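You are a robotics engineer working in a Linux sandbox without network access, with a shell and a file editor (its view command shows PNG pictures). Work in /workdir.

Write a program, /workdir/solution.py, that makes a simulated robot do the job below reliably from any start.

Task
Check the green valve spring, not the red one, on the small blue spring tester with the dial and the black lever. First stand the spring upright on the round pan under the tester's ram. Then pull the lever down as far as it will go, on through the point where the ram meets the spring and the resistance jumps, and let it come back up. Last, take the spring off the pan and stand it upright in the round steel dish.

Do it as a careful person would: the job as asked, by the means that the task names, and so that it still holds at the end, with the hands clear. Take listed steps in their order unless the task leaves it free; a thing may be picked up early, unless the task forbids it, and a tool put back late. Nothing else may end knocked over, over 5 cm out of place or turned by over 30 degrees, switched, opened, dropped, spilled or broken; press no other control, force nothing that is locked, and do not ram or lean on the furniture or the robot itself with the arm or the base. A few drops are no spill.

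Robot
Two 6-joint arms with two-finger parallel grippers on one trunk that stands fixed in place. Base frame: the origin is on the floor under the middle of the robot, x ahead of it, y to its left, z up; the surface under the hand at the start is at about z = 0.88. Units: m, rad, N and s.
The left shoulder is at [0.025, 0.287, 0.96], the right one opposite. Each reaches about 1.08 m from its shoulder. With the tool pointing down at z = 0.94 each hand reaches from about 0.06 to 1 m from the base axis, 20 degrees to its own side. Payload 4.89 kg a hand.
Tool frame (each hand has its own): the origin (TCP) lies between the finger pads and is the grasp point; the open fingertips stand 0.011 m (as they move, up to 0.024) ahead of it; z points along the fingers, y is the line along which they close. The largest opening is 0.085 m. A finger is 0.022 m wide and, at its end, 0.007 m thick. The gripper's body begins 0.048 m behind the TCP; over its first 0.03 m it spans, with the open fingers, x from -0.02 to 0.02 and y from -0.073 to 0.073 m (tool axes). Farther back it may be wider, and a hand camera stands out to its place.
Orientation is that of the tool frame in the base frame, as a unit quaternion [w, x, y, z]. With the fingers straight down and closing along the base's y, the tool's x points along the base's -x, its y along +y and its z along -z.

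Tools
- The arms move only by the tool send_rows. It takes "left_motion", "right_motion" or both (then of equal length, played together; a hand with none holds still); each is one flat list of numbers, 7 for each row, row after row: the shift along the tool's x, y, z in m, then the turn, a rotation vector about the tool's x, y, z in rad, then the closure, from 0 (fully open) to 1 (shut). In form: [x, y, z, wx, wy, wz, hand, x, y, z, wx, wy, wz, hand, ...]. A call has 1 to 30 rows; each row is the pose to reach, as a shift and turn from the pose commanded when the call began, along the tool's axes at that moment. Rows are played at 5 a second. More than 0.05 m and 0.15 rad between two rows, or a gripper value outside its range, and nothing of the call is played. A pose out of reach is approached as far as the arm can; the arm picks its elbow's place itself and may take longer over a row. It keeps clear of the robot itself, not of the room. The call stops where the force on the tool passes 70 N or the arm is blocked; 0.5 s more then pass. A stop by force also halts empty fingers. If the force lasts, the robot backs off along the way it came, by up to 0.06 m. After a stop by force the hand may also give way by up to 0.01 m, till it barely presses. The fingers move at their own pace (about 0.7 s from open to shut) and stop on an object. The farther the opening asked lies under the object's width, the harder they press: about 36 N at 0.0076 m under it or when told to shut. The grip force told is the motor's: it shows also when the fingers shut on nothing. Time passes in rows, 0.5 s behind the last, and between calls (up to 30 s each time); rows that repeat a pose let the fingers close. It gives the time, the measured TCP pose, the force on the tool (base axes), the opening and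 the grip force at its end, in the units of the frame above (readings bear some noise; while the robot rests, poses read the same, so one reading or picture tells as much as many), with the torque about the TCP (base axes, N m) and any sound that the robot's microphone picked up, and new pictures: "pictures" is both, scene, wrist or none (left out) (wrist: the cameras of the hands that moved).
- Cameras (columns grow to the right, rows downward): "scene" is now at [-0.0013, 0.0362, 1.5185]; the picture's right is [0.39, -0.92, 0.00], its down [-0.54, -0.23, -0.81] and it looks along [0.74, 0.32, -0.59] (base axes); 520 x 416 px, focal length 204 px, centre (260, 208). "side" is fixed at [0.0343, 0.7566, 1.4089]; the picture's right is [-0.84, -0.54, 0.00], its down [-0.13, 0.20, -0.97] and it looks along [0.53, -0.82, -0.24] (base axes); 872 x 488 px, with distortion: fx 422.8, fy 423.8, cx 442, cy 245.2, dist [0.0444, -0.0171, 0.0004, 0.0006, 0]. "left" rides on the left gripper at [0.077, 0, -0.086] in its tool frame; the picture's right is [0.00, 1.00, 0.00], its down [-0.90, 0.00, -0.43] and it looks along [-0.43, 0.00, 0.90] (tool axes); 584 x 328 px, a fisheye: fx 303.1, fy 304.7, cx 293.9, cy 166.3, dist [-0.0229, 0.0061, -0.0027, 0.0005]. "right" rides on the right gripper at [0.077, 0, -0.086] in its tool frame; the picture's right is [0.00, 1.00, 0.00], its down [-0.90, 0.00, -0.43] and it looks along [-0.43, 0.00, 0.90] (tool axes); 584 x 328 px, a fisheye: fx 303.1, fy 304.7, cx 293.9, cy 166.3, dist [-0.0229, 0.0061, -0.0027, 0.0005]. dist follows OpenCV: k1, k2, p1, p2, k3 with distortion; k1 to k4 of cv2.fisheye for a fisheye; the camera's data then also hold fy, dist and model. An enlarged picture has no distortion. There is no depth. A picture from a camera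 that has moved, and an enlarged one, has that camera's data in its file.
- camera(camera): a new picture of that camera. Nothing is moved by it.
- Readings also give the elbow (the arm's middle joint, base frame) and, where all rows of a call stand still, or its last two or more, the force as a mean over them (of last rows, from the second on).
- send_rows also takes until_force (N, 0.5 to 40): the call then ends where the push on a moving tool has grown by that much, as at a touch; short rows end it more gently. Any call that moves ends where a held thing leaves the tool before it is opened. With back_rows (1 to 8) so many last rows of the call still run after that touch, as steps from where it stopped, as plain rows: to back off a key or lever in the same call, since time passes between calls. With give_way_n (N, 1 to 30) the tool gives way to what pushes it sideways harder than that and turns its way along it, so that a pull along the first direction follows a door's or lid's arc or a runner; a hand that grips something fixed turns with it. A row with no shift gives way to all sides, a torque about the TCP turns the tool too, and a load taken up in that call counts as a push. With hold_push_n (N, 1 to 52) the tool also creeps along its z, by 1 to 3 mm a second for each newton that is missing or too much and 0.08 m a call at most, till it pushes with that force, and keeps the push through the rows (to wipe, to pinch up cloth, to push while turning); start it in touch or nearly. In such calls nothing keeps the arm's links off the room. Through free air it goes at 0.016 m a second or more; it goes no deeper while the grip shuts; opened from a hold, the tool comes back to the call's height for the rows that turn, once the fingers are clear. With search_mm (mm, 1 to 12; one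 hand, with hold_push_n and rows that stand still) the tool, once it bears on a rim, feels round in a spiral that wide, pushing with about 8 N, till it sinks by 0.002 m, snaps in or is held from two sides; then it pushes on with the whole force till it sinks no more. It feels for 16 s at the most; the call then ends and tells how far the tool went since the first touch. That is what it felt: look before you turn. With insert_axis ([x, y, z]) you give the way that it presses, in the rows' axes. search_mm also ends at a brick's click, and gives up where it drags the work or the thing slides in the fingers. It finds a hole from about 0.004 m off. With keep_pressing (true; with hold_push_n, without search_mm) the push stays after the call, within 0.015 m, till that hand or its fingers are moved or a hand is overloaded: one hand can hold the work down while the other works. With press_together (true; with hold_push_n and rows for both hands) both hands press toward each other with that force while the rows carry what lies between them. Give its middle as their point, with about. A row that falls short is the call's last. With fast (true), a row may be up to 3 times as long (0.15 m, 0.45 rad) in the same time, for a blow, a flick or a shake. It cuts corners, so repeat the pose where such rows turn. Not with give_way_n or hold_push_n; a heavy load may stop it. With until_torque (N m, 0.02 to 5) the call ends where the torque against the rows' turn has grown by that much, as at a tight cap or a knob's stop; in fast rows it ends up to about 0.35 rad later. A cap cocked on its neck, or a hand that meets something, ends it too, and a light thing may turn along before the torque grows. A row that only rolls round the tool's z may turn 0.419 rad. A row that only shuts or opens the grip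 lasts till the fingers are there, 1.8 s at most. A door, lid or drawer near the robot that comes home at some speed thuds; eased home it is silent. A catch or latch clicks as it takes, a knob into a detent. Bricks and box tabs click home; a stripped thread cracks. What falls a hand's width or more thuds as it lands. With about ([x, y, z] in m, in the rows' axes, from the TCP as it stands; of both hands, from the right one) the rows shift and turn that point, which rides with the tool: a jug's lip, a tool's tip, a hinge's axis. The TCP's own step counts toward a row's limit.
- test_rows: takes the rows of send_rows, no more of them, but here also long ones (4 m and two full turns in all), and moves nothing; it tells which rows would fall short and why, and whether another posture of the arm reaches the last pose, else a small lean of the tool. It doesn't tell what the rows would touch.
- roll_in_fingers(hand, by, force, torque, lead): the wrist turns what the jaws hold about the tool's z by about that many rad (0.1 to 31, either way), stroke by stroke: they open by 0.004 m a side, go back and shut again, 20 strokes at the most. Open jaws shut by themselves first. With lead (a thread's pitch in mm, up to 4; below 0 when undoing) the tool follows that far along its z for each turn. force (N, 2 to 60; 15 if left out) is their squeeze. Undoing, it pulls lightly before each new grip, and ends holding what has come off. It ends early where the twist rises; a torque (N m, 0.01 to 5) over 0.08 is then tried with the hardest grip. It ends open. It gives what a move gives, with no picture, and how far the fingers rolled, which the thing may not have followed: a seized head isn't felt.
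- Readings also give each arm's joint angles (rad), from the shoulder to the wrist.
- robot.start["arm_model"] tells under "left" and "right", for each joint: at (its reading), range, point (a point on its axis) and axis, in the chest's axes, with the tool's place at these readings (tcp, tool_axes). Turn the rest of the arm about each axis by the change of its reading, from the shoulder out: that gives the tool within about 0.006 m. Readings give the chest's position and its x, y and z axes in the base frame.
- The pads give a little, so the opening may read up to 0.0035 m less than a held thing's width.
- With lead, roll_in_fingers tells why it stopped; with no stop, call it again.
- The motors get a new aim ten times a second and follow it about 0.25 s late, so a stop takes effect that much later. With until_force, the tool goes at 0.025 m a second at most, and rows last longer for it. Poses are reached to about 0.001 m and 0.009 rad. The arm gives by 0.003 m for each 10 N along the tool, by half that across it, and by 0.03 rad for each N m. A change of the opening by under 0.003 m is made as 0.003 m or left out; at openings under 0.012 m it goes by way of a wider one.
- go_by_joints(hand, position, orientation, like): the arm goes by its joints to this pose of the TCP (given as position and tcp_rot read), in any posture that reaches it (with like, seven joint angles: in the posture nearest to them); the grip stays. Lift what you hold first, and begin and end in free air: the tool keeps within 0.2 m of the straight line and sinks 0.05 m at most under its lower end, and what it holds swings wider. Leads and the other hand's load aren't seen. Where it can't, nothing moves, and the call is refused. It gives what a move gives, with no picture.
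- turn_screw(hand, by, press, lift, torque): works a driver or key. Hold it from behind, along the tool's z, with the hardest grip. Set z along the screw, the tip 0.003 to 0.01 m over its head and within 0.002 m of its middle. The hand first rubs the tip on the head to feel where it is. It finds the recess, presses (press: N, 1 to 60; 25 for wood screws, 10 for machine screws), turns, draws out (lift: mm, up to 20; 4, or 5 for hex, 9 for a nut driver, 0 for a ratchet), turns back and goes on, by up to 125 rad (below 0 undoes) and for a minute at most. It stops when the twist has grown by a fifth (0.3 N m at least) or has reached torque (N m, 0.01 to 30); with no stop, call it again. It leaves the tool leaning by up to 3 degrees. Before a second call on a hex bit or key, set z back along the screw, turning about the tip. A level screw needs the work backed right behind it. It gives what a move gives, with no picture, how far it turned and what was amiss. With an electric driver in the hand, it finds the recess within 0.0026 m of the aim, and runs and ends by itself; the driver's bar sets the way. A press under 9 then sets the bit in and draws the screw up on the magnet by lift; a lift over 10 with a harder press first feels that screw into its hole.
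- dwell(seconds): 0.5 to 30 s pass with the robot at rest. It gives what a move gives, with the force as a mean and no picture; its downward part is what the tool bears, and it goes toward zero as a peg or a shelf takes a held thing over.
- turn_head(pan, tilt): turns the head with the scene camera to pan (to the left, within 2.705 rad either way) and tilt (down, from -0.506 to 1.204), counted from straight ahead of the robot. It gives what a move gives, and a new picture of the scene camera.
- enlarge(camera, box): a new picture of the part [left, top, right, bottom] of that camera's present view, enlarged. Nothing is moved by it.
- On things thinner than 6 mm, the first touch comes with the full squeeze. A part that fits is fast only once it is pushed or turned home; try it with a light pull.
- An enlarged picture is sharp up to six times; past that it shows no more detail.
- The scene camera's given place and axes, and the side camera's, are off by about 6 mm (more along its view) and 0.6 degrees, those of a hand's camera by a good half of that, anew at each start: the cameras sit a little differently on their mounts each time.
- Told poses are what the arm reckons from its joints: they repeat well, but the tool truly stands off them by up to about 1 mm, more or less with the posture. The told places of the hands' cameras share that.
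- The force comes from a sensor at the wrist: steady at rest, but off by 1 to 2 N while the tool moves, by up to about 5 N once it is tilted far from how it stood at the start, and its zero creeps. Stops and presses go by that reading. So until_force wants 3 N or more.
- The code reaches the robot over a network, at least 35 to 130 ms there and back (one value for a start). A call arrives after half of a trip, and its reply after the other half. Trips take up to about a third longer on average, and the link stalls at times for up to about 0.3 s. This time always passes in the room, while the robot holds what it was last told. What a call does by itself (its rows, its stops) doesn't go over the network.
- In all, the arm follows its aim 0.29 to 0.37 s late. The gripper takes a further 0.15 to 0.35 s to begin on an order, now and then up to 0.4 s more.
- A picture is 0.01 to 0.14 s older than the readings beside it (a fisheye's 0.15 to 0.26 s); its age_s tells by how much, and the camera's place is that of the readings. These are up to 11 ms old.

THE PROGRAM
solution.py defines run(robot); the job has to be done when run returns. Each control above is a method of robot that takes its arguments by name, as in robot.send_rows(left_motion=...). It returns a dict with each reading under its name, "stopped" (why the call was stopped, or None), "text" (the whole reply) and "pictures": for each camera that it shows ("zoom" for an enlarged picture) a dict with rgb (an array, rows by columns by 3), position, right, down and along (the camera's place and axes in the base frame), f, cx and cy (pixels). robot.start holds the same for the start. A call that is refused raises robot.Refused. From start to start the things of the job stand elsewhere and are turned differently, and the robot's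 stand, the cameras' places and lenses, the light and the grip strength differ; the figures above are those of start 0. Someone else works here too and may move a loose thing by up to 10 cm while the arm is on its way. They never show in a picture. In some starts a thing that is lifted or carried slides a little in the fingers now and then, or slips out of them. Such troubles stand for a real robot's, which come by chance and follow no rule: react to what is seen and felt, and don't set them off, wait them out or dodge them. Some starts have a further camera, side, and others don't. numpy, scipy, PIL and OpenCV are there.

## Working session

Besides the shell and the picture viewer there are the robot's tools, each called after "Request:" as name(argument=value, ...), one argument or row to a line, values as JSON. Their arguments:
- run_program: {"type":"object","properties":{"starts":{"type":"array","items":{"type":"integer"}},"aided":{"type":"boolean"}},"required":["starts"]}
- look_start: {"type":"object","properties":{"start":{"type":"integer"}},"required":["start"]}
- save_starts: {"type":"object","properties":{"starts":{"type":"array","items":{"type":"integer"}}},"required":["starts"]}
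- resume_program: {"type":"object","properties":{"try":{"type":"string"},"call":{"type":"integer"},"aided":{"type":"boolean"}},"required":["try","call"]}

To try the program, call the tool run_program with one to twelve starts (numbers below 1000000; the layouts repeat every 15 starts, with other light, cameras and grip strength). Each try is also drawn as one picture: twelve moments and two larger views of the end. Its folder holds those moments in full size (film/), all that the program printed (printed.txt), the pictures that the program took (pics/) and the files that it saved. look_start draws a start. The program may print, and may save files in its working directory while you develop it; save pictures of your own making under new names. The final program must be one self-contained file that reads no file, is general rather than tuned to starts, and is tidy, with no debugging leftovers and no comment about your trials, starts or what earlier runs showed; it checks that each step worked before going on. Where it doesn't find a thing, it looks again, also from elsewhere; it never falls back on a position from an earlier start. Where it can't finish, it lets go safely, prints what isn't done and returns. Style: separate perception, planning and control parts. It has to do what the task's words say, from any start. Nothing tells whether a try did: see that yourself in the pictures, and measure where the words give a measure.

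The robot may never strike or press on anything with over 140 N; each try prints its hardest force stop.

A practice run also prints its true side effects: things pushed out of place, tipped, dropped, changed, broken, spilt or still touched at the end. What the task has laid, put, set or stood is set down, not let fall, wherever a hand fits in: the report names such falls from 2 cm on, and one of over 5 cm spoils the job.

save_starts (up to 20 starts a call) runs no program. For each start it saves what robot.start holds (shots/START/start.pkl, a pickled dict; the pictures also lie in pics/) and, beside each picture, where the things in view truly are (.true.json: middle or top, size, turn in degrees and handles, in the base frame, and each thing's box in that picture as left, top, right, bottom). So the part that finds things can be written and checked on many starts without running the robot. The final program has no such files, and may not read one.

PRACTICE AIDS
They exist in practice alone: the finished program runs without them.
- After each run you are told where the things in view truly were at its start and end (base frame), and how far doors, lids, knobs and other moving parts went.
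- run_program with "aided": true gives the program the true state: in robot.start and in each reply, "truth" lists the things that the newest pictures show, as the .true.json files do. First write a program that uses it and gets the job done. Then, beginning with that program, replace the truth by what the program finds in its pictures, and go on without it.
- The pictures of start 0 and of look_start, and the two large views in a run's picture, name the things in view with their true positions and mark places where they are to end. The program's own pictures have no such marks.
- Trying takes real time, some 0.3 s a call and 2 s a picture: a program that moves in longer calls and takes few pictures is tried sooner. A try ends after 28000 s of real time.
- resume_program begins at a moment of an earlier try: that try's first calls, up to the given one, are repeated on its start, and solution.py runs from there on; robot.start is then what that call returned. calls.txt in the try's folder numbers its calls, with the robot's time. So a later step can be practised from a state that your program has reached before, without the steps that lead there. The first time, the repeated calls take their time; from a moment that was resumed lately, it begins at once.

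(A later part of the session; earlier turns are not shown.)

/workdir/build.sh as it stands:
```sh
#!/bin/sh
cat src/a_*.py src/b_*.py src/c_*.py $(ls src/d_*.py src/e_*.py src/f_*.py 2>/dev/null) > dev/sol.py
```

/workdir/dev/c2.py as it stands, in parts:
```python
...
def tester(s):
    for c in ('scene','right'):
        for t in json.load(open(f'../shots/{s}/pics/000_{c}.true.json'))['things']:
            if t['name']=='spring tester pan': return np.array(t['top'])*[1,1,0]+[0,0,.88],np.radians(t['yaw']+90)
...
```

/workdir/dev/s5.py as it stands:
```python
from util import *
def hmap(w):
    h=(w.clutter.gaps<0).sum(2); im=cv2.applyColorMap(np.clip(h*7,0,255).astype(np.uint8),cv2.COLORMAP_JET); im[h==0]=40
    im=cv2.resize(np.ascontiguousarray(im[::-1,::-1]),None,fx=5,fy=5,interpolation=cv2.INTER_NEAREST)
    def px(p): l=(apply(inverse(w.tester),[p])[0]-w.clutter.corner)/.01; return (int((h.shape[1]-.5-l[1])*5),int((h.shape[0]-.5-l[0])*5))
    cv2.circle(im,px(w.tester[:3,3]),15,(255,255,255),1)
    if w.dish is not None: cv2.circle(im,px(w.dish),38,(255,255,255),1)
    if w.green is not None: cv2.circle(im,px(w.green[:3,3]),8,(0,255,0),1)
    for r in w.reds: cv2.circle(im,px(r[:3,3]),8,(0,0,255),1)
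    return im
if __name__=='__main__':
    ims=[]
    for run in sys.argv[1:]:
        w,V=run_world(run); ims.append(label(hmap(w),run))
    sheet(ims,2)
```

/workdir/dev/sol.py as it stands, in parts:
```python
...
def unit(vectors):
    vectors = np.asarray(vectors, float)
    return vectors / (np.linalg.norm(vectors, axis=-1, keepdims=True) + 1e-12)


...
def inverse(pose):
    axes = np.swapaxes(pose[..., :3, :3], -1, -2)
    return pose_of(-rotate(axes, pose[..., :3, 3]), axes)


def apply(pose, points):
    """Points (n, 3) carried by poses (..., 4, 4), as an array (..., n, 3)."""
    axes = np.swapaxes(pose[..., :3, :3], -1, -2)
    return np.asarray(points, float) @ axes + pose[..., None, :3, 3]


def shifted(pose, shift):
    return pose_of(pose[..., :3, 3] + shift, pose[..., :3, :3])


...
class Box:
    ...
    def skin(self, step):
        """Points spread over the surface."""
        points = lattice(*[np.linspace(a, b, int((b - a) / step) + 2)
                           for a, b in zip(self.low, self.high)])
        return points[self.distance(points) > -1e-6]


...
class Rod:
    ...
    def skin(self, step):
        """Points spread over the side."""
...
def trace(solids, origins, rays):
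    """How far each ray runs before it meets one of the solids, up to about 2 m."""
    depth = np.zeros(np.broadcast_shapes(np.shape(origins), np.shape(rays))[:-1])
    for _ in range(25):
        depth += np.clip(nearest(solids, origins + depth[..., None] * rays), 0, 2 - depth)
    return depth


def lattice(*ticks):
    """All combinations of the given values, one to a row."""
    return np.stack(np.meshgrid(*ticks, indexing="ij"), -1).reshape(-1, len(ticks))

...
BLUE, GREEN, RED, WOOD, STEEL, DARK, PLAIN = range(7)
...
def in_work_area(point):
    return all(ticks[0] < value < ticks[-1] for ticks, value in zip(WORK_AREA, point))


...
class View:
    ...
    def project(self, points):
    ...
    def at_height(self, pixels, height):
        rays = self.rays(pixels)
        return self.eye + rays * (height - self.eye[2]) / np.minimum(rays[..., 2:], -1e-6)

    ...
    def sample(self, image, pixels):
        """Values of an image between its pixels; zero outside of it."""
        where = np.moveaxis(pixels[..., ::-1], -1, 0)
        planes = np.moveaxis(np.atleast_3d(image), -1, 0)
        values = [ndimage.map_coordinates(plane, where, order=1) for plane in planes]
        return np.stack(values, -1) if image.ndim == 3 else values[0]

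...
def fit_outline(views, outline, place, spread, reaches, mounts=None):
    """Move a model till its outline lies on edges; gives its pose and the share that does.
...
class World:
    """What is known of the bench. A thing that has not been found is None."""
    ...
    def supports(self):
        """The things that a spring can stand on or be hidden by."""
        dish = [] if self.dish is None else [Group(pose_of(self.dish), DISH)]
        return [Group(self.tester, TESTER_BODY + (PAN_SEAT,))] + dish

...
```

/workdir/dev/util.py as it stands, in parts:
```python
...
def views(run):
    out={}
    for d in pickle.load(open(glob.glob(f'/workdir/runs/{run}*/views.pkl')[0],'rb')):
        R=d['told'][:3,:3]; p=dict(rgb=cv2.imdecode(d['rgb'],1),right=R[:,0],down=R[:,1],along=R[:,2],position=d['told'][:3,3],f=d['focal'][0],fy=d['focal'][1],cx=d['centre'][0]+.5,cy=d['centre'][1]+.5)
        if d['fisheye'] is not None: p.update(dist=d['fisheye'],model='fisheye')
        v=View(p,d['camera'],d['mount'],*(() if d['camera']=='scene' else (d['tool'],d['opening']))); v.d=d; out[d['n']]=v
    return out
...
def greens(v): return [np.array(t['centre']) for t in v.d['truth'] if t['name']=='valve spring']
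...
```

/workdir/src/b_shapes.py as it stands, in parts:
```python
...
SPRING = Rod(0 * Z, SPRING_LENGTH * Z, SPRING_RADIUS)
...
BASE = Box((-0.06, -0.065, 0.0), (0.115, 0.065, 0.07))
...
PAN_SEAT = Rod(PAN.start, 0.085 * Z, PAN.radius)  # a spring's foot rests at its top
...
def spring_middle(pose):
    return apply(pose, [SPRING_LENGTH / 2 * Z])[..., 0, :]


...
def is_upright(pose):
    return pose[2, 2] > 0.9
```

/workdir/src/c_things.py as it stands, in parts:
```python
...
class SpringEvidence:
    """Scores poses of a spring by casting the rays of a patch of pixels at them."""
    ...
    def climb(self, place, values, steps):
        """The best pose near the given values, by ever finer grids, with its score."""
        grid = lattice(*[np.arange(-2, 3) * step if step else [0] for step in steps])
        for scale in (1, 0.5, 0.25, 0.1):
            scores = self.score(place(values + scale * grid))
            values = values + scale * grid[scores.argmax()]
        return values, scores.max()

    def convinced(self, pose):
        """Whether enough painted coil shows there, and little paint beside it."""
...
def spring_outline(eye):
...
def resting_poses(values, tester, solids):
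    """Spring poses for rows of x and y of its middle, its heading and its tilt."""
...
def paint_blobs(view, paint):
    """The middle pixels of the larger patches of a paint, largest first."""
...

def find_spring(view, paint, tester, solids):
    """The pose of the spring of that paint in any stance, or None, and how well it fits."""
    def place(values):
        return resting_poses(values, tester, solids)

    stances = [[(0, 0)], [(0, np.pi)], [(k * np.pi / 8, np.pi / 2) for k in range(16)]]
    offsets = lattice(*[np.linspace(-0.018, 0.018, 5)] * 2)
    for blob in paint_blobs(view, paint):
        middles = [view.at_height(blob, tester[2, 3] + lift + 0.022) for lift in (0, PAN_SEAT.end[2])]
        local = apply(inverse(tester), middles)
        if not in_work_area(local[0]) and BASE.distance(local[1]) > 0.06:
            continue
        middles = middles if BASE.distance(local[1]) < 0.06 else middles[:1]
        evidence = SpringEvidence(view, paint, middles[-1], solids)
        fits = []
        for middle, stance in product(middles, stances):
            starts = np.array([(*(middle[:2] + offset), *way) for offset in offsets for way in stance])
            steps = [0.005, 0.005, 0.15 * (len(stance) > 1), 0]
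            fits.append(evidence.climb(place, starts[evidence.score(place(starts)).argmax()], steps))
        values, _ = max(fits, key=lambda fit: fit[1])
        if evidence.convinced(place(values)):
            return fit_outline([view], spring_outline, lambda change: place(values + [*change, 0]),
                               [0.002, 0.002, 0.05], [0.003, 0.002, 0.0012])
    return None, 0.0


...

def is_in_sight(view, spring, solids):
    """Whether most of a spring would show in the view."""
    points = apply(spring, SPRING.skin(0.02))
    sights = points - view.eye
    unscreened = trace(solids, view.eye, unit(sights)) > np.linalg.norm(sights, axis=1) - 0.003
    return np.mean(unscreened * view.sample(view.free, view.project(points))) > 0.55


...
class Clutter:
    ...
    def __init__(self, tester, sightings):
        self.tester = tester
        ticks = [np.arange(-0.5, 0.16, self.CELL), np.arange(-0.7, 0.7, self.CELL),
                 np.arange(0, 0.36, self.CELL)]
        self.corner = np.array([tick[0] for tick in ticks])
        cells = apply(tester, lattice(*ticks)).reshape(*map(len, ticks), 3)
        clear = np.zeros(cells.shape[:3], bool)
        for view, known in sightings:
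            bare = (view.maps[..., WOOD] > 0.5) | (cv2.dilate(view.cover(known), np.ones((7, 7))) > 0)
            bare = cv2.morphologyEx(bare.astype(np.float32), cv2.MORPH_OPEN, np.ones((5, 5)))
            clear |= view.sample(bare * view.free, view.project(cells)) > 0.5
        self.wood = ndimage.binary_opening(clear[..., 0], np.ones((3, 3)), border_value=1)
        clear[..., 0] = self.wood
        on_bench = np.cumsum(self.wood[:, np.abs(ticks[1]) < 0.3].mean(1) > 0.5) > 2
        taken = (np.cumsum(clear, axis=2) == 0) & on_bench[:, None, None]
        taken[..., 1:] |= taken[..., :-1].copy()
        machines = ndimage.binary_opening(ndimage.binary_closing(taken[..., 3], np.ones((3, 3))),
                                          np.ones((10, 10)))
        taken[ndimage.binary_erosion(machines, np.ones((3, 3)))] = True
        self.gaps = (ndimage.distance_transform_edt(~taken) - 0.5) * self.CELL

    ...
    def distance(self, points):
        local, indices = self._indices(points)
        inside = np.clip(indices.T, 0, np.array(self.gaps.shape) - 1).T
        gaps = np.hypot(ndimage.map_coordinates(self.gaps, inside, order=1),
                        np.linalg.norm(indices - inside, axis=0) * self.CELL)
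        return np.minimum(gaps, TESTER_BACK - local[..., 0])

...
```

View /workdir/v/a.png

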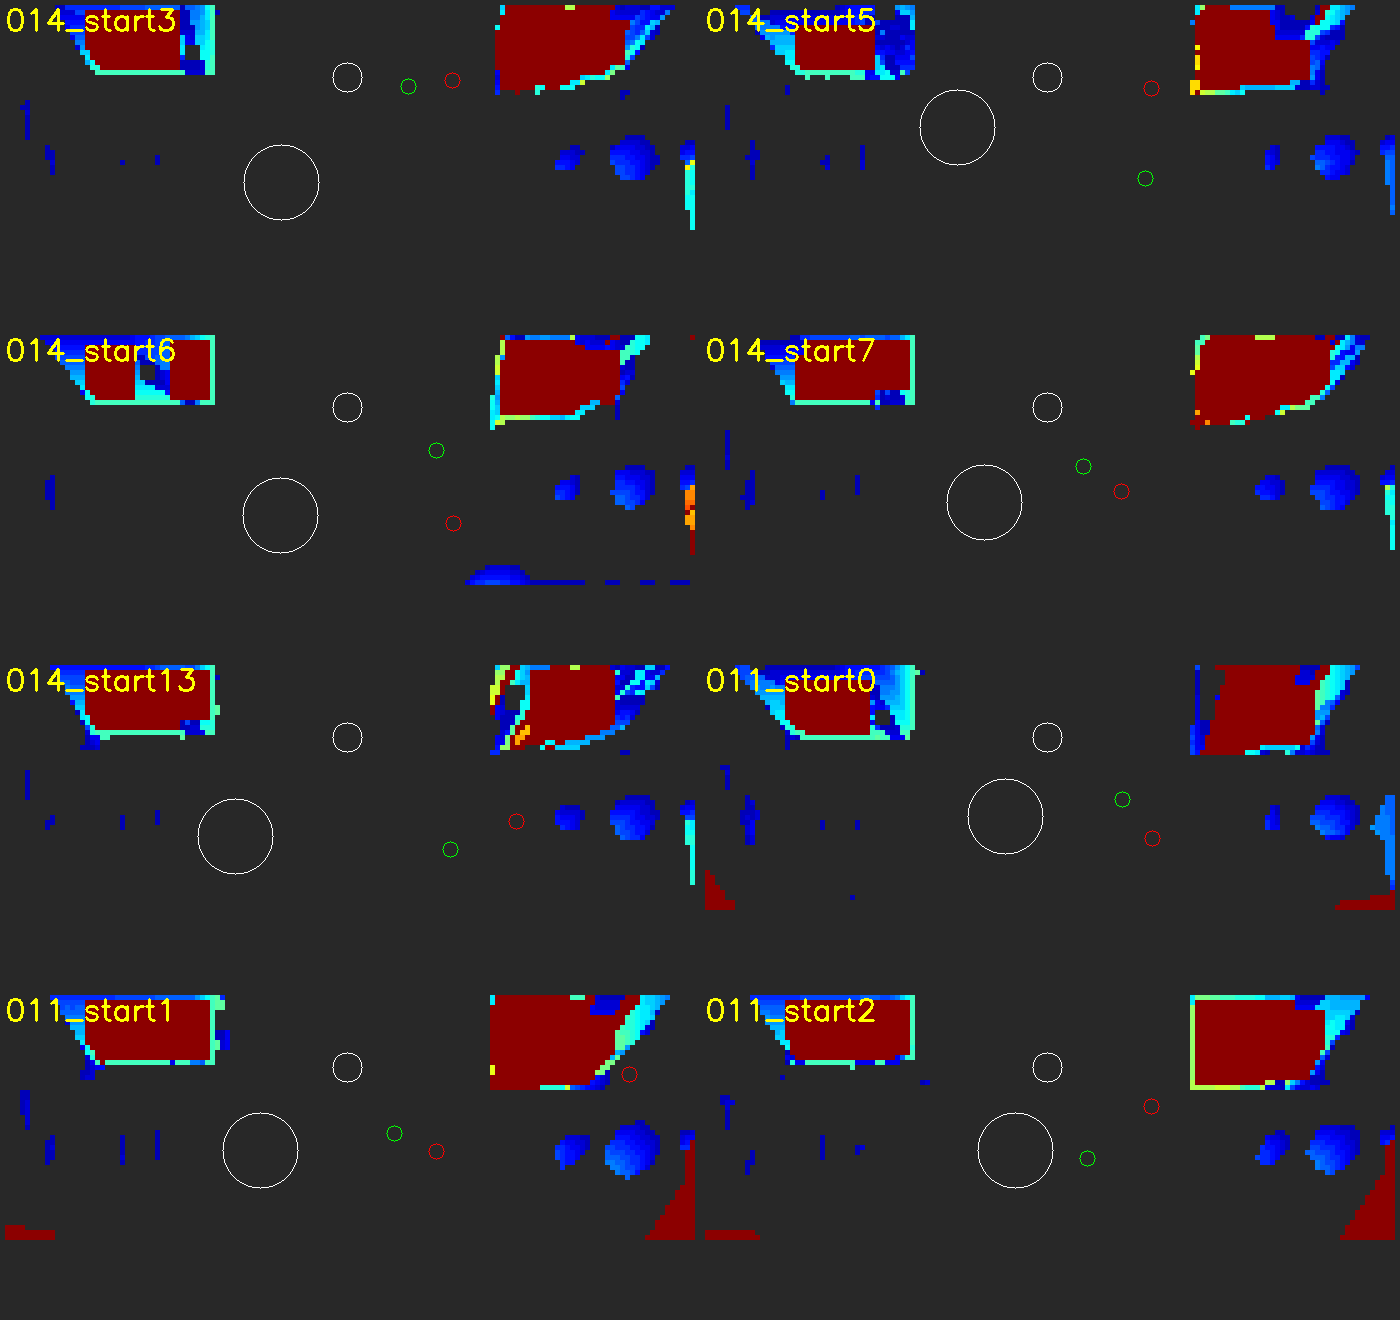

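```bash
cd /workdir; sed -n 200,324p src/c_perception.py; sed -n 1,209p src/a_geometry.py | sed -n 95,209p
```

```text
def fit_outline(views, outline, place, spread, reaches, mounts=None):
    """Move a model till its outline lies on edges; gives its pose and the share that does.

    outline(eye) is in the model's frame, place(values) is its pose, and spread tells how
    far each value may be from zero. The mounts, if given, are refined along with it.
    """
    cameras = sorted({view.camera for view in views}) if mounts is not None else []
    count = len(spread)
    spread = np.concatenate([spread] + [MOUNT_SPREAD[name == "scene"] for name in cameras])
    values = prior = np.concatenate([np.zeros(count)] + [mounts[name] for name in cameras])

    def set_up(trial):
        for index, name in enumerate(cameras):
            mounts[name] = trial[count + 6 * index:][:6]
        for view in views if cameras else ():
            view.remount(mounts[view.camera])
        return place(trial[:count])

    def misses(trial):
        pose = set_up(trial)
        return np.concatenate([dot(view.project(apply(pose, points)) - found, normals)
                               for view, (points, normals, found, _) in zip(views, matches)])

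    for reach in reaches:
        pose = set_up(values)
        matches = [match_edges(view, pose, outline(apply(inverse(pose), [view.eye])[0]), reach)
                   for view in views]
        weights = np.concatenate([match[3] for match in matches])
        if len(weights) < 12:
            return pose, 0.0
        scale = np.concatenate([np.full(len(match[3]), view.pixels_per_metre(pose[:3, 3]))
                                for view, match in zip(views, matches)])
        tolerance = np.maximum(0.3 * reach * scale, 0.8)
        slopes = np.column_stack([misses(values + step) for step in np.diag(spread * 1e-3)])
        slopes = (slopes - misses(values)[:, None]) / 1e-3
        for _ in range(4):
            miss = misses(values)
            trust = 0.2 * weights / (tolerance ** 2 + miss ** 2)
            values = values - spread * np.linalg.solve(
                slopes.T @ (trust[:, None] * slopes) + np.eye(len(values)),
                slopes.T @ (trust * miss) + (values - prior) / spread)
    on_edge = np.abs(misses(values)) < np.maximum(0.0008 * scale, 1.3)
    return set_up(values), float(np.mean(weights * on_edge))


def pad_outline(eye):
    """The edges of both open finger pads that the hand's camera sees, in the tool frame."""
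    (under, inner, back), (top, outer, tip) = OPEN_PAD.low, OPEN_PAD.high
    edges = [((under, inner, back), (under, inner, tip - 0.004), -X - Y, DARK),
             ((under + 0.003, inner, tip), (top - 0.003, inner, tip), Z - Y, DARK),
             ((top, inner, back), (top, outer, back), -Z, PLAIN)]
    return np.vstack([side_outline(Rod(side * start, side * end, 0), side * outward, 10, colour=colour)
                      for side in (X + Y + Z, X - Y + Z) for start, end, outward, colour in edges])


def fit_hand_mount(views):
    """How a hand's camera is shifted on its mount, from its views of the open fingers."""
    view, tool = copy(views[-1]), views[-1].tool
    view.rgb, view.tool = np.max([each.rgb for each in views], axis=0), None
    view.remount(np.zeros(6))

    def silhouette(eye):
        return pad_outline(eye)[pad_outline(eye)[:, 9] == DARK]

    rough, _ = fit_outline([view], silhouette, lambda shift: tool @ pose_of(shift), [0.01] * 3,
                           [0.011, 0.008, 0.005, 0.003, 0.002, 0.001])
    pose, quality = fit_outline([view], pad_outline, lambda shift: rough @ pose_of(shift), [0.003] * 3,
                                [0.002, 0.0012, 0.0006, 0.0004])
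    return np.append((tool - pose)[:3, 3] @ view.told[:3, :3], np.zeros(3)), quality


# ---- The tester -----------------------------------------------------------------------

def tester_outline(eye):
    plate = np.array([PLATE.low, PLATE.high])
    corners = np.array([[plate[i, 0], plate[j, 1], 0] for i, j in ((0, 0), (0, 1), (1, 1), (1, 0))])
    pieces = [box_outline(BASE, CASTING_FILLET, eye, 8, colour=BLUE),
              box_outline(HEAD, CASTING_FILLET, eye, 8, colour=BLUE),
              circle_outline(DIAL.end, DIAL.end - DIAL.start, DIAL_FACE_RADIUS, 24),
              circle_outline(PAN.end, Z, PAN.radius, 32)]
    for centre, outward in ((RAM_FOOT.end, Z), (RAM_FOOT.start, -Z)):
        pieces.append(end_outline(circle_outline(centre, Z, RAM_FOOT.radius, 32), outward, eye))
    for start, end in zip(corners, np.roll(corners, -1, axis=0)):
        outward = unit(np.cross(Z, end - start))
        pieces.append(side_outline(Rod(start, end, 0), outward, 8, colour=WOOD, inside=False))
    return unhidden(np.vstack(pieces), TESTER_BODY + TESTER_LEVER, eye)


def spot_tester(view):
    """The rough pose of the tester from its pattern of blue and not blue, or None."""
    blue = cv2.GaussianBlur(view.maps[..., BLUE], (0, 0), 0.7)
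    white = view.maps[..., STEEL] * (1 - view.maps[..., DARK])
    top, front = BASE.high[2], BASE.low[0]
    groups = [(blue, [(x, y, top) for x in (-0.05, -0.02, 0.01, 0.04) for y in (-0.053, 0.053)]
               + [(front, y, z) for y in (-0.05, 0.05) for z in (0.025, 0.055)]),
              (blue, [(HEAD.low[0], y, z) for y in (-0.015, 0.015) for z in (0.232, 0.25, 0.268)]),
              (white, [DIAL.end + (0, y, z) for y in (-0.014, 0.014) for z in (-0.01, 0.008)]),
              (white, [PAN.end + (x, y, 0) for x in (-0.02, 0) for y in (-0.018, 0.018)]),
              (1 - blue, [(x, y, 0) for x in (-0.075, -0.03) for y in (-0.11, -0.08, 0.08, 0.11)]
               + [(-0.08, y, 0) for y in (-0.04, 0.04)] + [(0, 0, 0.175)]
               + [(x, y, z) for x, z in ((0, 0.23), (0.05, 0.28)) for y in (-0.06, 0.06)])]
    seeds = lattice(np.arange(-0.4, 1.3, 0.008), np.arange(-1.2, 1.2, 0.008),
                    BENCH_HEIGHT + np.linspace(-0.06, 0.06, 7))
    near_blue = cv2.dilate(blue, np.ones((5, 5)))
    for image, point in ((near_blue, 0.25 * Z), (white, PAN.end),
                         (cv2.dilate(near_blue, np.ones((15, 15))), PAN.end)):
        seeds = seeds[view.sample(image, view.project(seeds + point)) > 0.5]
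    best, best_score = None, 0.7
    for swing in np.arange(-70, 71, 7) * DEG if len(seeds) else ():
        poses = pose_of(seeds, turn(Z, np.arctan2(seeds[:, 1], seeds[:, 0]) + swing))
        shares = [view.sample(image, view.project(apply(poses, points))).mean(-1)
                  for image, points in groups]
        scores = np.prod(shares, axis=0) ** 0.4 - 0.5 * np.abs(seeds[:, 2] - BENCH_HEIGHT)
        if scores.max() > best_score:
            best, best_score = poses[scores.argmax()], scores.max()
    return best


def fit_tester(views, guess, reaches, mounts=None):
    """The tester's pose and how well it fits; this can calibrate the cameras too."""
    def place(values):
        return guess @ pose_of(values[:3], turn(Z, values[3]))
    return fit_outline(views, tester_outline, place, [0.03, 0.03, 0.03, 0.3], reaches, mounts)




def line(start, end, step):
    """Poses on the straight way from start (left out) to end."""
    shift, spin = difference(start, end)
    count = int(max(np.linalg.norm(shift) / step, np.linalg.norm(spin) / (3 * step))) + 1
    parts = np.arange(1, count + 1)[:, None] / count
    return start @ pose_of(parts * shift, Rotation.from_rotvec(parts * spin).as_matrix())


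def is_near(pose, other, distance, angle):
    shift, spin = difference(pose, other)
    return np.linalg.norm(shift) < distance and np.linalg.norm(spin) < angle


def axes_along(axis):
    """Some right-handed axes whose z is the given direction."""
    axis = unit(axis)
    side = unit(np.cross(axis, X if abs(axis[2]) > 0.7 else Z))
    return np.column_stack([np.cross(side, axis), side, axis])


def tool_axes(heading, pitch):
    """Tool axes with a level closing line, the camera on top and the fingers pitched down."""
    return turn(Z, heading) @ turn(Y, pitch) @ np.column_stack([Z, -Y, X])


@dataclass(frozen=True)
class Box:
    low: tuple
    high: tuple

    def distance(self, points):
        gap = np.maximum(self.low - points, points - self.high)
        return np.linalg.norm(np.maximum(gap, 0), axis=-1) + np.minimum(gap.max(-1), 0)

    def skin(self, step):
        """Points spread over the surface."""
        points = lattice(*[np.linspace(a, b, int((b - a) / step) + 2)
                           for a, b in zip(self.low, self.high)])
        return points[self.distance(points) > -1e-6]


@dataclass(frozen=True)
class Rod:
    """A cylinder between two points; with a bore it is a tube."""
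    start: np.ndarray
    end: np.ndarray
    radius: float
    bore: float = 0.0

    def distance(self, points):
        length = np.linalg.norm(self.end - self.start)
        offset = points - self.start
        along = offset @ ((self.end - self.start) / length)
        across = np.sqrt(np.maximum(dot(offset, offset) - along ** 2, 0))
        radial = across - self.radius
        if self.bore:
            radial = np.maximum(radial, self.bore - across)
        axial = np.abs(along - length / 2) - length / 2
        outside = np.hypot(np.maximum(radial, 0), np.maximum(axial, 0))
        return outside + np.minimum(np.maximum(radial, axial), 0)

    def skin(self, step):
        """Points spread over the side."""
        axes = axes_along(self.end - self.start)
        angles = np.linspace(0, 2 * np.pi, int(2 * np.pi * self.radius / step) + 7)[:-1]
        ring = self.radius * turn(Z, angles)[:, :, 0] @ axes.T
        count = int(np.linalg.norm(self.end - self.start) / step) + 2
        return (np.linspace(self.start, self.end, count)[:, None] + ring).reshape(-1, 3)


@dataclass(frozen=True)
class Balls:
    centres: np.ndarray
    radii: np.ndarray

    def distance(self, points):
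        squares = (dot(points, points)[..., None] - 2 * points @ self.centres.T
                   + dot(self.centres, self.centres))
        return np.min(np.sqrt(np.abs(squares)) - self.radii, axis=-1)


class Group:
    """Solids that share a frame. Far from them the distance is a lower bound."""

    def __init__(self, pose, solids):
        self.pose, self.solids = pose, solids
        skin = np.vstack([solid.skin(0.03) for solid in solids])
        self.bounds = Box(skin.min(0) - 0.003, skin.max(0) + 0.003)

    def distance(self, points):
        local = (points - self.pose[:3, 3]) @ self.pose[:3, :3]
        gaps = np.array(self.bounds.distance(local))
        near = gaps < 0.08
        gaps[near] = nearest(self.solids, local[near])
        return gaps


def nearest(solids, points):
    return np.min([solid.distance(points) for solid in solids], axis=0)


def trace(solids, origins, rays):
    """How far each ray runs before it meets one of the solids, up to about 2 m."""
    depth = np.zeros(np.broadcast_shapes(np.shape(origins), np.shape(rays))[:-1])
    for _ in range(25):
        depth += np.clip(nearest(solids, origins + depth[..., None] * rays), 0, 2 - depth)
    return depth


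def lattice(*ticks):
    """All combinations of the given values, one to a row."""
    return np.stack(np.meshgrid(*ticks, indexing="ij"), -1).reshape(-1, len(ticks))
```

```bash
cd /workdir; cat src/b_shapes.py; sed -n 1,94p src/a_geometry.py; ls runs; ls runs/*/views.pkl | wc -l
```

```text
# ======================================================================================
# Shapes of the things and of the hand
# ======================================================================================

BENCH_HEIGHT = 0.88  # nominal; the fit of the tester gives the real one

# The spring's frame: origin under its foot, z up to its steel cap.
SPRING_RADIUS = 0.018
SPRING_LENGTH = 0.0485
SPRING_DISC = 0.0035
CAP_HOLE_RADIUS = 0.004
COIL_RADIUS = 0.0172
SPRING = Rod(0 * Z, SPRING_LENGTH * Z, SPRING_RADIUS)
UPSIDE_DOWN = pose_of(SPRING_LENGTH * Z, turn(Y, np.pi))

# The dish's frame: origin on the bench under its middle.
DISH_RADIUS = 0.075
DISH_HEIGHT = 0.037
DISH_FLOOR = 0.014
DISH_FLOOR_RADIUS = 0.064
DISH = (Rod(0 * Z, DISH_FLOOR * Z, DISH_FLOOR_RADIUS),
        Rod(0 * Z, DISH_HEIGHT * Z, DISH_RADIUS, DISH_FLOOR_RADIUS + 0.002))

# The tester's frame: origin on the bench under the pan, x to its back, z up.
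PLATE = Box((-0.084, -0.09, 0.0), (0.144, 0.09, 0.005))
BASE = Box((-0.06, -0.065, 0.0), (0.115, 0.065, 0.07))
HEAD = Box((-0.025, -0.03, 0.2165), (0.11, 0.03, 0.276))
CASTING_FILLET = 0.008
PAN = Rod(0.07 * Z, 0.0795 * Z, 0.04)
PAN_SEAT = Rod(PAN.start, 0.085 * Z, PAN.radius)  # a spring's foot rests at its top
RAM_FOOT = Rod(0.156 * Z, 0.163 * Z, 0.0335)
RAM = Rod(0.163 * Z, 0.31 * Z, 0.009)
COLUMN = Rod(np.array([0.085, 0, 0.07]), np.array([0.085, 0, 0.3]), 0.016)
DIAL = Rod(np.array([-0.059, 0, 0.037]), np.array([-0.067, 0, 0.0394]), 0.034)
DIAL_FACE_RADIUS = 0.03
PIVOT = np.array([0.015, -0.046, 0.25])
HUB = Rod(PIVOT + 0.02 * Y, PIVOT - 0.012 * Y, 0.015)
LEVER_RISE = 55 * DEG
LEVER_TRAVEL = 75 * DEG
LEVER_REST = turn(Y, LEVER_RISE) @ -X
LEVER_SHAFT = Rod(PIVOT, PIVOT + 0.12 * LEVER_REST, 0.008)
LEVER_HANDLE = Rod(PIVOT + 0.115 * LEVER_REST, PIVOT + 0.2 * LEVER_REST, 0.0135)
TESTER_BACK = 0.15
TESTER_BODY = (PLATE, BASE, HEAD, PAN, RAM_FOOT, RAM, COLUMN, DIAL, HUB)
TESTER_LEVER = (LEVER_SHAFT, LEVER_HANDLE)

# The robot's beam and camera mast in the base frame, and its hand in the tool frame.
TRUNK = (Box((-0.2, -0.58, 0.0), (0.2, 0.58, 0.82)), Rod(0.8 * Z, 1.65 * Z, 0.09))
FULL_OPENING = 0.085
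OPEN_PAD = Box((-0.011, 0.0425, -0.0265), (0.011, 0.0492, 0.011))
HAND_CAMERA = pose_of((0.077, 0, -0.086),
                      np.column_stack([Y, unit((-0.9, 0, -0.43)), unit((-0.43, 0, 0.9))]))


def lever_swing(angle):
    """How the lever and whatever holds it move, in the tester's frame, when pulled down."""
    return pose_of(PIVOT) @ pose_of(axes=turn(-Y, angle)) @ pose_of(-PIVOT)


def finger_boxes(opening):
    """Pads, knuckles and links of both fingers in the tool frame."""
    half = opening / 2
    tip = 0.024 - 0.013 * (opening / FULL_OPENING) ** 2
    spans = [(0.011, half, half + 0.008, tip - 0.04, tip),
             (0.008, half + 0.004, half + 0.013, tip - 0.045, tip - 0.008),
             (0.0145, 0.8 * half, half + 0.014, tip - 0.056, tip - 0.038),
             (0.0195, 0.007, 0.7 * half + 0.016, -0.08, tip - 0.056),
             (0.012, half, half + 0.0315, tip - 0.07, tip - 0.045),
             (0.0135, 0.03, max(0.069, half + 0.031), -0.094, -0.052)]
    return [Box((-x, min(side * a, side * b), back), (x, max(side * a, side * b), front))
            for side in (-1, 1) for x, a, b, back, front in spans]


HAND_BODY = (Box((-0.02, -0.043, -0.095), (0.02, 0.043, -0.048)),
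             Box((-0.028, -0.038, -0.095), (0.028, 0.038, -0.078)),
             Rod(-0.094 * Z, -0.19 * Z, 0.039),
             Box((-0.054, -0.032, -0.12), (-0.03, 0.032, -0.08)),
             Rod(np.array([0.0766, 0, -0.0852]), np.array([0.088, 0, -0.109]), 0.016),
             Rod(np.array([0.037, 0, -0.12]), np.array([0.075, 0, -0.1]), 0.007))
HAND_BALLS = Balls(np.array([[0, 0, -0.15], [-0.01, 0, -0.1], [0.082, 0, -0.097], [0, 0, -0.005],
                             [0, 0.04, -0.055], [0, -0.04, -0.055]]),
                   np.array([0.045, 0.052, 0.024, 0.05, 0.038, 0.038]))


@lru_cache
def hand_points(opening):
    """Points spread over the outside of the hand."""
    fingers = finger_boxes(opening)
    points = np.vstack([box.skin(0.013) for box in fingers] + [part.skin(0.018) for part in HAND_BODY])
    return points[nearest(fingers + list(HAND_BODY), points) > -0.001]


def spring_middle(pose):
    return apply(pose, [SPRING_LENGTH / 2 * Z])[..., 0, :]


def is_held_by_ends(held):
    return abs(held[1, 2]) > 0.7


def is_upright(pose):
    return pose[2, 2] > 0.9


"""Check the green valve spring on the spring tester and stand it in the steel dish.

The file has five parts: geometry, the shapes of the things, perception (pictures to
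poses), planning (poses to collision-free paths) and control (paths to robot calls).
Units are m, rad, N and s; poses are 4 x 4 matrices in the robot's base frame.
"""
from contextlib import suppress
from copy import copy
from dataclasses import dataclass, replace
from functools import cached_property, lru_cache
from itertools import product

import cv2
import numpy as np
from scipy import ndimage
from scipy.spatial.transform import Rotation

# ======================================================================================
# Geometry
# ======================================================================================

X, Y, Z = np.eye(3)
DEG = np.pi / 180


def unit(vectors):
    vectors = np.asarray(vectors, float)
    return vectors / (np.linalg.norm(vectors, axis=-1, keepdims=True) + 1e-12)


def dot(a, b):
    return np.sum(a * b, axis=-1)


def wrap(angle):
    return (angle + np.pi) % (2 * np.pi) - np.pi


def ramp(value, zero, one):
    return np.clip((value - zero) / (one - zero), 0, 1)


def turn(axis, angle):
    """Rotation matrices about one unit axis by any array of angles."""
    skew = np.cross(np.eye(3), axis)
    angle = np.asarray(angle, float)[..., None, None]
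    return np.eye(3) + np.sin(angle) * skew + (1 - np.cos(angle)) * (skew @ skew)


def rotate(axes, vectors):
    return np.sum(axes * np.asarray(vectors, float)[..., None, :], axis=-1)


def angle_about(axis, a, b):
    return np.arctan2(dot(np.cross(a, b), axis), dot(a, b) - dot(a, axis) * dot(b, axis))


def pose_of(origin=(0, 0, 0), axes=np.eye(3)):
    origin = np.asarray(origin, float)
    shape = np.broadcast_shapes(origin.shape[:-1], axes.shape[:-2])
    pose = np.broadcast_to(np.eye(4), shape + (4, 4)).copy()
    pose[..., :3, :3] = axes
    pose[..., :3, 3] = origin
    return pose


def inverse(pose):
    axes = np.swapaxes(pose[..., :3, :3], -1, -2)
    return pose_of(-rotate(axes, pose[..., :3, 3]), axes)


def apply(pose, points):
    """Points (n, 3) carried by poses (..., 4, 4), as an array (..., n, 3)."""
    axes = np.swapaxes(pose[..., :3, :3], -1, -2)
    return np.asarray(points, float) @ axes + pose[..., None, :3, 3]


def shifted(pose, shift):
    return pose_of(pose[..., :3, 3] + shift, pose[..., :3, :3])


def halfway(start, end):
    return shifted(start, (end - start)[:3, 3] / 2)


def nudge(values):
    """The pose for a shift and a rotation vector, six numbers in all."""
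    return pose_of(values[:3], Rotation.from_rotvec(values[3:]).as_matrix())


def difference(start, end):
    """Shift and rotation vector from one pose to another, in the first one's axes."""
    step = inverse(start) @ end
    return step[..., :3, 3], Rotation.from_matrix(step[..., :3, :3]).as_rotvec()
002_start0
004_start0
005_start0
006_start0
007_start0
008_start13
009_start1
010_start2
011_start0
011_start1
011_start2
011_start3
011_start4
011_start5
011_start6
011_start7
012_start7
013_start7
014_start13
014_start3
014_start5
014_start6
014_start7
15
```

```bash
cd /workdir; python3 - <<'E'
import re
p='src/c_things.py'; s=open(p).read()
old=s[s.index('def find_spring(view'):s.index('def is_in_sight')]
new='''def spring_candidates(view, paint, tester, solids):
    """For the first patch of the paint that is a spring: each stance's pose, score and fit."""
    def place(values):
        return resting_poses(values, tester, solids)

    stances = [[(0, 0)], [(0, np.pi)], [(k * np.pi / 8, np.pi / 2) for k in range(16)]]
    offsets = lattice(*[np.linspace(-0.018, 0.018, 5)] * 2)
    for blob in paint_blobs(view, paint):
        middles = [view.at_height(blob, tester[2, 3] + lift + 0.022) for lift in (0, PAN_SEAT.end[2])]
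        local = apply(inverse(tester), middles)
        if not in_work_area(local[0]) and BASE.distance(local[1]) > 0.06:
            continue
        middles = middles if BASE.distance(local[1]) < 0.06 else middles[:1]
        evidence = SpringEvidence(view, paint, middles[-1], solids)
        fits = []
        for middle, stance in product(middles, stances):
            starts = np.array([(*(middle[:2] + offset), *way) for offset in offsets for way in stance])
            steps = [0.005, 0.005, 0.15 * (len(stance) > 1), 0]
            fits.append(evidence.climb(place, starts[evidence.score(place(starts)).argmax()], steps))
        best, top_score = max(fits, key=lambda fit: fit[1])
        if evidence.convinced(place(best)):
            return [(*fit_spring(view, lambda change: place(values + [*change, 0]), solids),
                     score / top_score) for values, score in fits if score > 0.5 * top_score]
    return []


def fit_spring(view, place, solids):
    """A spring's pose refined on the part of its outline that shows, and how well that fits."""
    guess = place(np.zeros(3))
    eye = apply(inverse(guess), [view.eye])[0]
    outline = spring_outline(eye)
    outline = outline[is_unscreened(view, apply(guess, outline[:, :3]), solids)]
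    return fit_outline([view], lambda eye: outline, place, [0.002, 0.002, 0.05], [0.003, 0.002, 0.0012])


def find_spring(view, paint, tester, solids, expected=None):
    """The pose of the spring of that paint in any stance, or None, and how well it fits."""
    def likelihood(candidate):
        pose, quality, score = candidate
        as_expected = expected is not None and is_same_stance(pose, expected, 0.01)
        return score * np.sqrt(quality + 0.1) * (1 + 0.6 * as_expected) * (1 + 0.15 * is_upright(pose))

    return max(spring_candidates(view, paint, tester, solids), key=likelihood, default=(None, 0))[:2]


def find_spring_by_outline(view, expected):
    """A spring's pose close to the expected one, for views that show no paint, or None."""
    pose, quality = fit_outline([view], spring_outline, lambda change: shifted(expected, [*change, 0]),
                                [0.003, 0.003], [0.005, 0.003, 0.002, 0.0012])
    return pose if quality > 0.64 else None


def is_unscreened(view, points, solids):
    sights = points - view.eye
    return trace(solids, view.eye, unit(sights)) > np.linalg.norm(sights, axis=1) - 0.008


'''
s=s.replace(old,new)
s=s.replace('''    points = apply(spring, SPRING.skin(0.02))
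    sights = points - view.eye
    unscreened = trace(solids, view.eye, unit(sights)) > np.linalg.norm(sights, axis=1) - 0.003
    return np.mean(unscreened * view.sample(view.free, view.project(points))) > 0.55
''','''    points = apply(spring, SPRING.skin(0.02))
    in_frame = view.sample(view.free, view.project(points))
    return np.mean(is_unscreened(view, points, solids) * in_frame) > 0.55
''')
s=s.replace('''        machines = ndimage.binary_opening(ndimage.binary_closing(taken[..., 3], np.ones((3, 3))),
                                          np.ones((10, 10)))
        taken[ndimage.binary_erosion(machines, np.ones((3, 3)))] = True
''','''        footprints = cv2.morphologyEx(taken[..., 0].astype(np.uint8), cv2.MORPH_CLOSE, np.ones((5, 5)))
        machines = cv2.morphologyEx(footprints, cv2.MORPH_OPEN, np.ones((13, 13))) > 0
        taken[machines] = True
        taken[:-3, :, 4:20] |= machines[3:, :, None]  # knobs and handles stand out at the front
''')
open(p,'w').write(s)
p='src/b_shapes.py'; s=open(p).read()
s=s.replace('''def is_upright(pose):
    return pose[2, 2] > 0.9
''','''def is_upright(pose):
    return pose[2, 2] > 0.9


def is_same_stance(pose, other, distance):
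    return (np.linalg.norm(spring_middle(pose) - spring_middle(other)) < distance
            and pose[:3, 2] @ other[:3, 2] > 0.98)
''')
open(p,'w').write(s)
E
./build.sh; cd dev; cat > s6.py <<'E'
from util import *
LY={'014_start5':143,'011_start3':33,'011_start5':120}
out=[]
for run in sorted(os.path.basename(os.path.dirname(f)) for f in glob.glob('/workdir/runs/*/views.pkl')):
    if run[:3] in('012','013'): continue
    V=views(run); last=[v.d for v in V.values() if v.d['tester'] is not None][-1]
    for n,v in V.items():
        d=v.d
        if d['held'] is not None or d['tester'] is None or not np.any(d['mount']): continue
        w=World(d['tester'],dish=d['dish']); t=time.time(); c=spring_candidates(v,GREEN,w.tester,w.supports())
        out.append(dict(run=run,n=n,cam=v.camera,wide=d['wide'],c=c,truth=greens(v),lying=n>=LY.get(run,1e9),t=time.time()-t))
pickle.dump(out,open('cands.pkl','wb')); print(len(out),np.mean([o['t'] for o in out]))
E
time python3 s6.py; python3 s5.py 014_start3 014_start5 014_start6 014_start7 014_start13 011_start0
```

```text
303 0.6412965196980895
real	3m18.514s
user	3m17.425s
sys	0m0.845s
```

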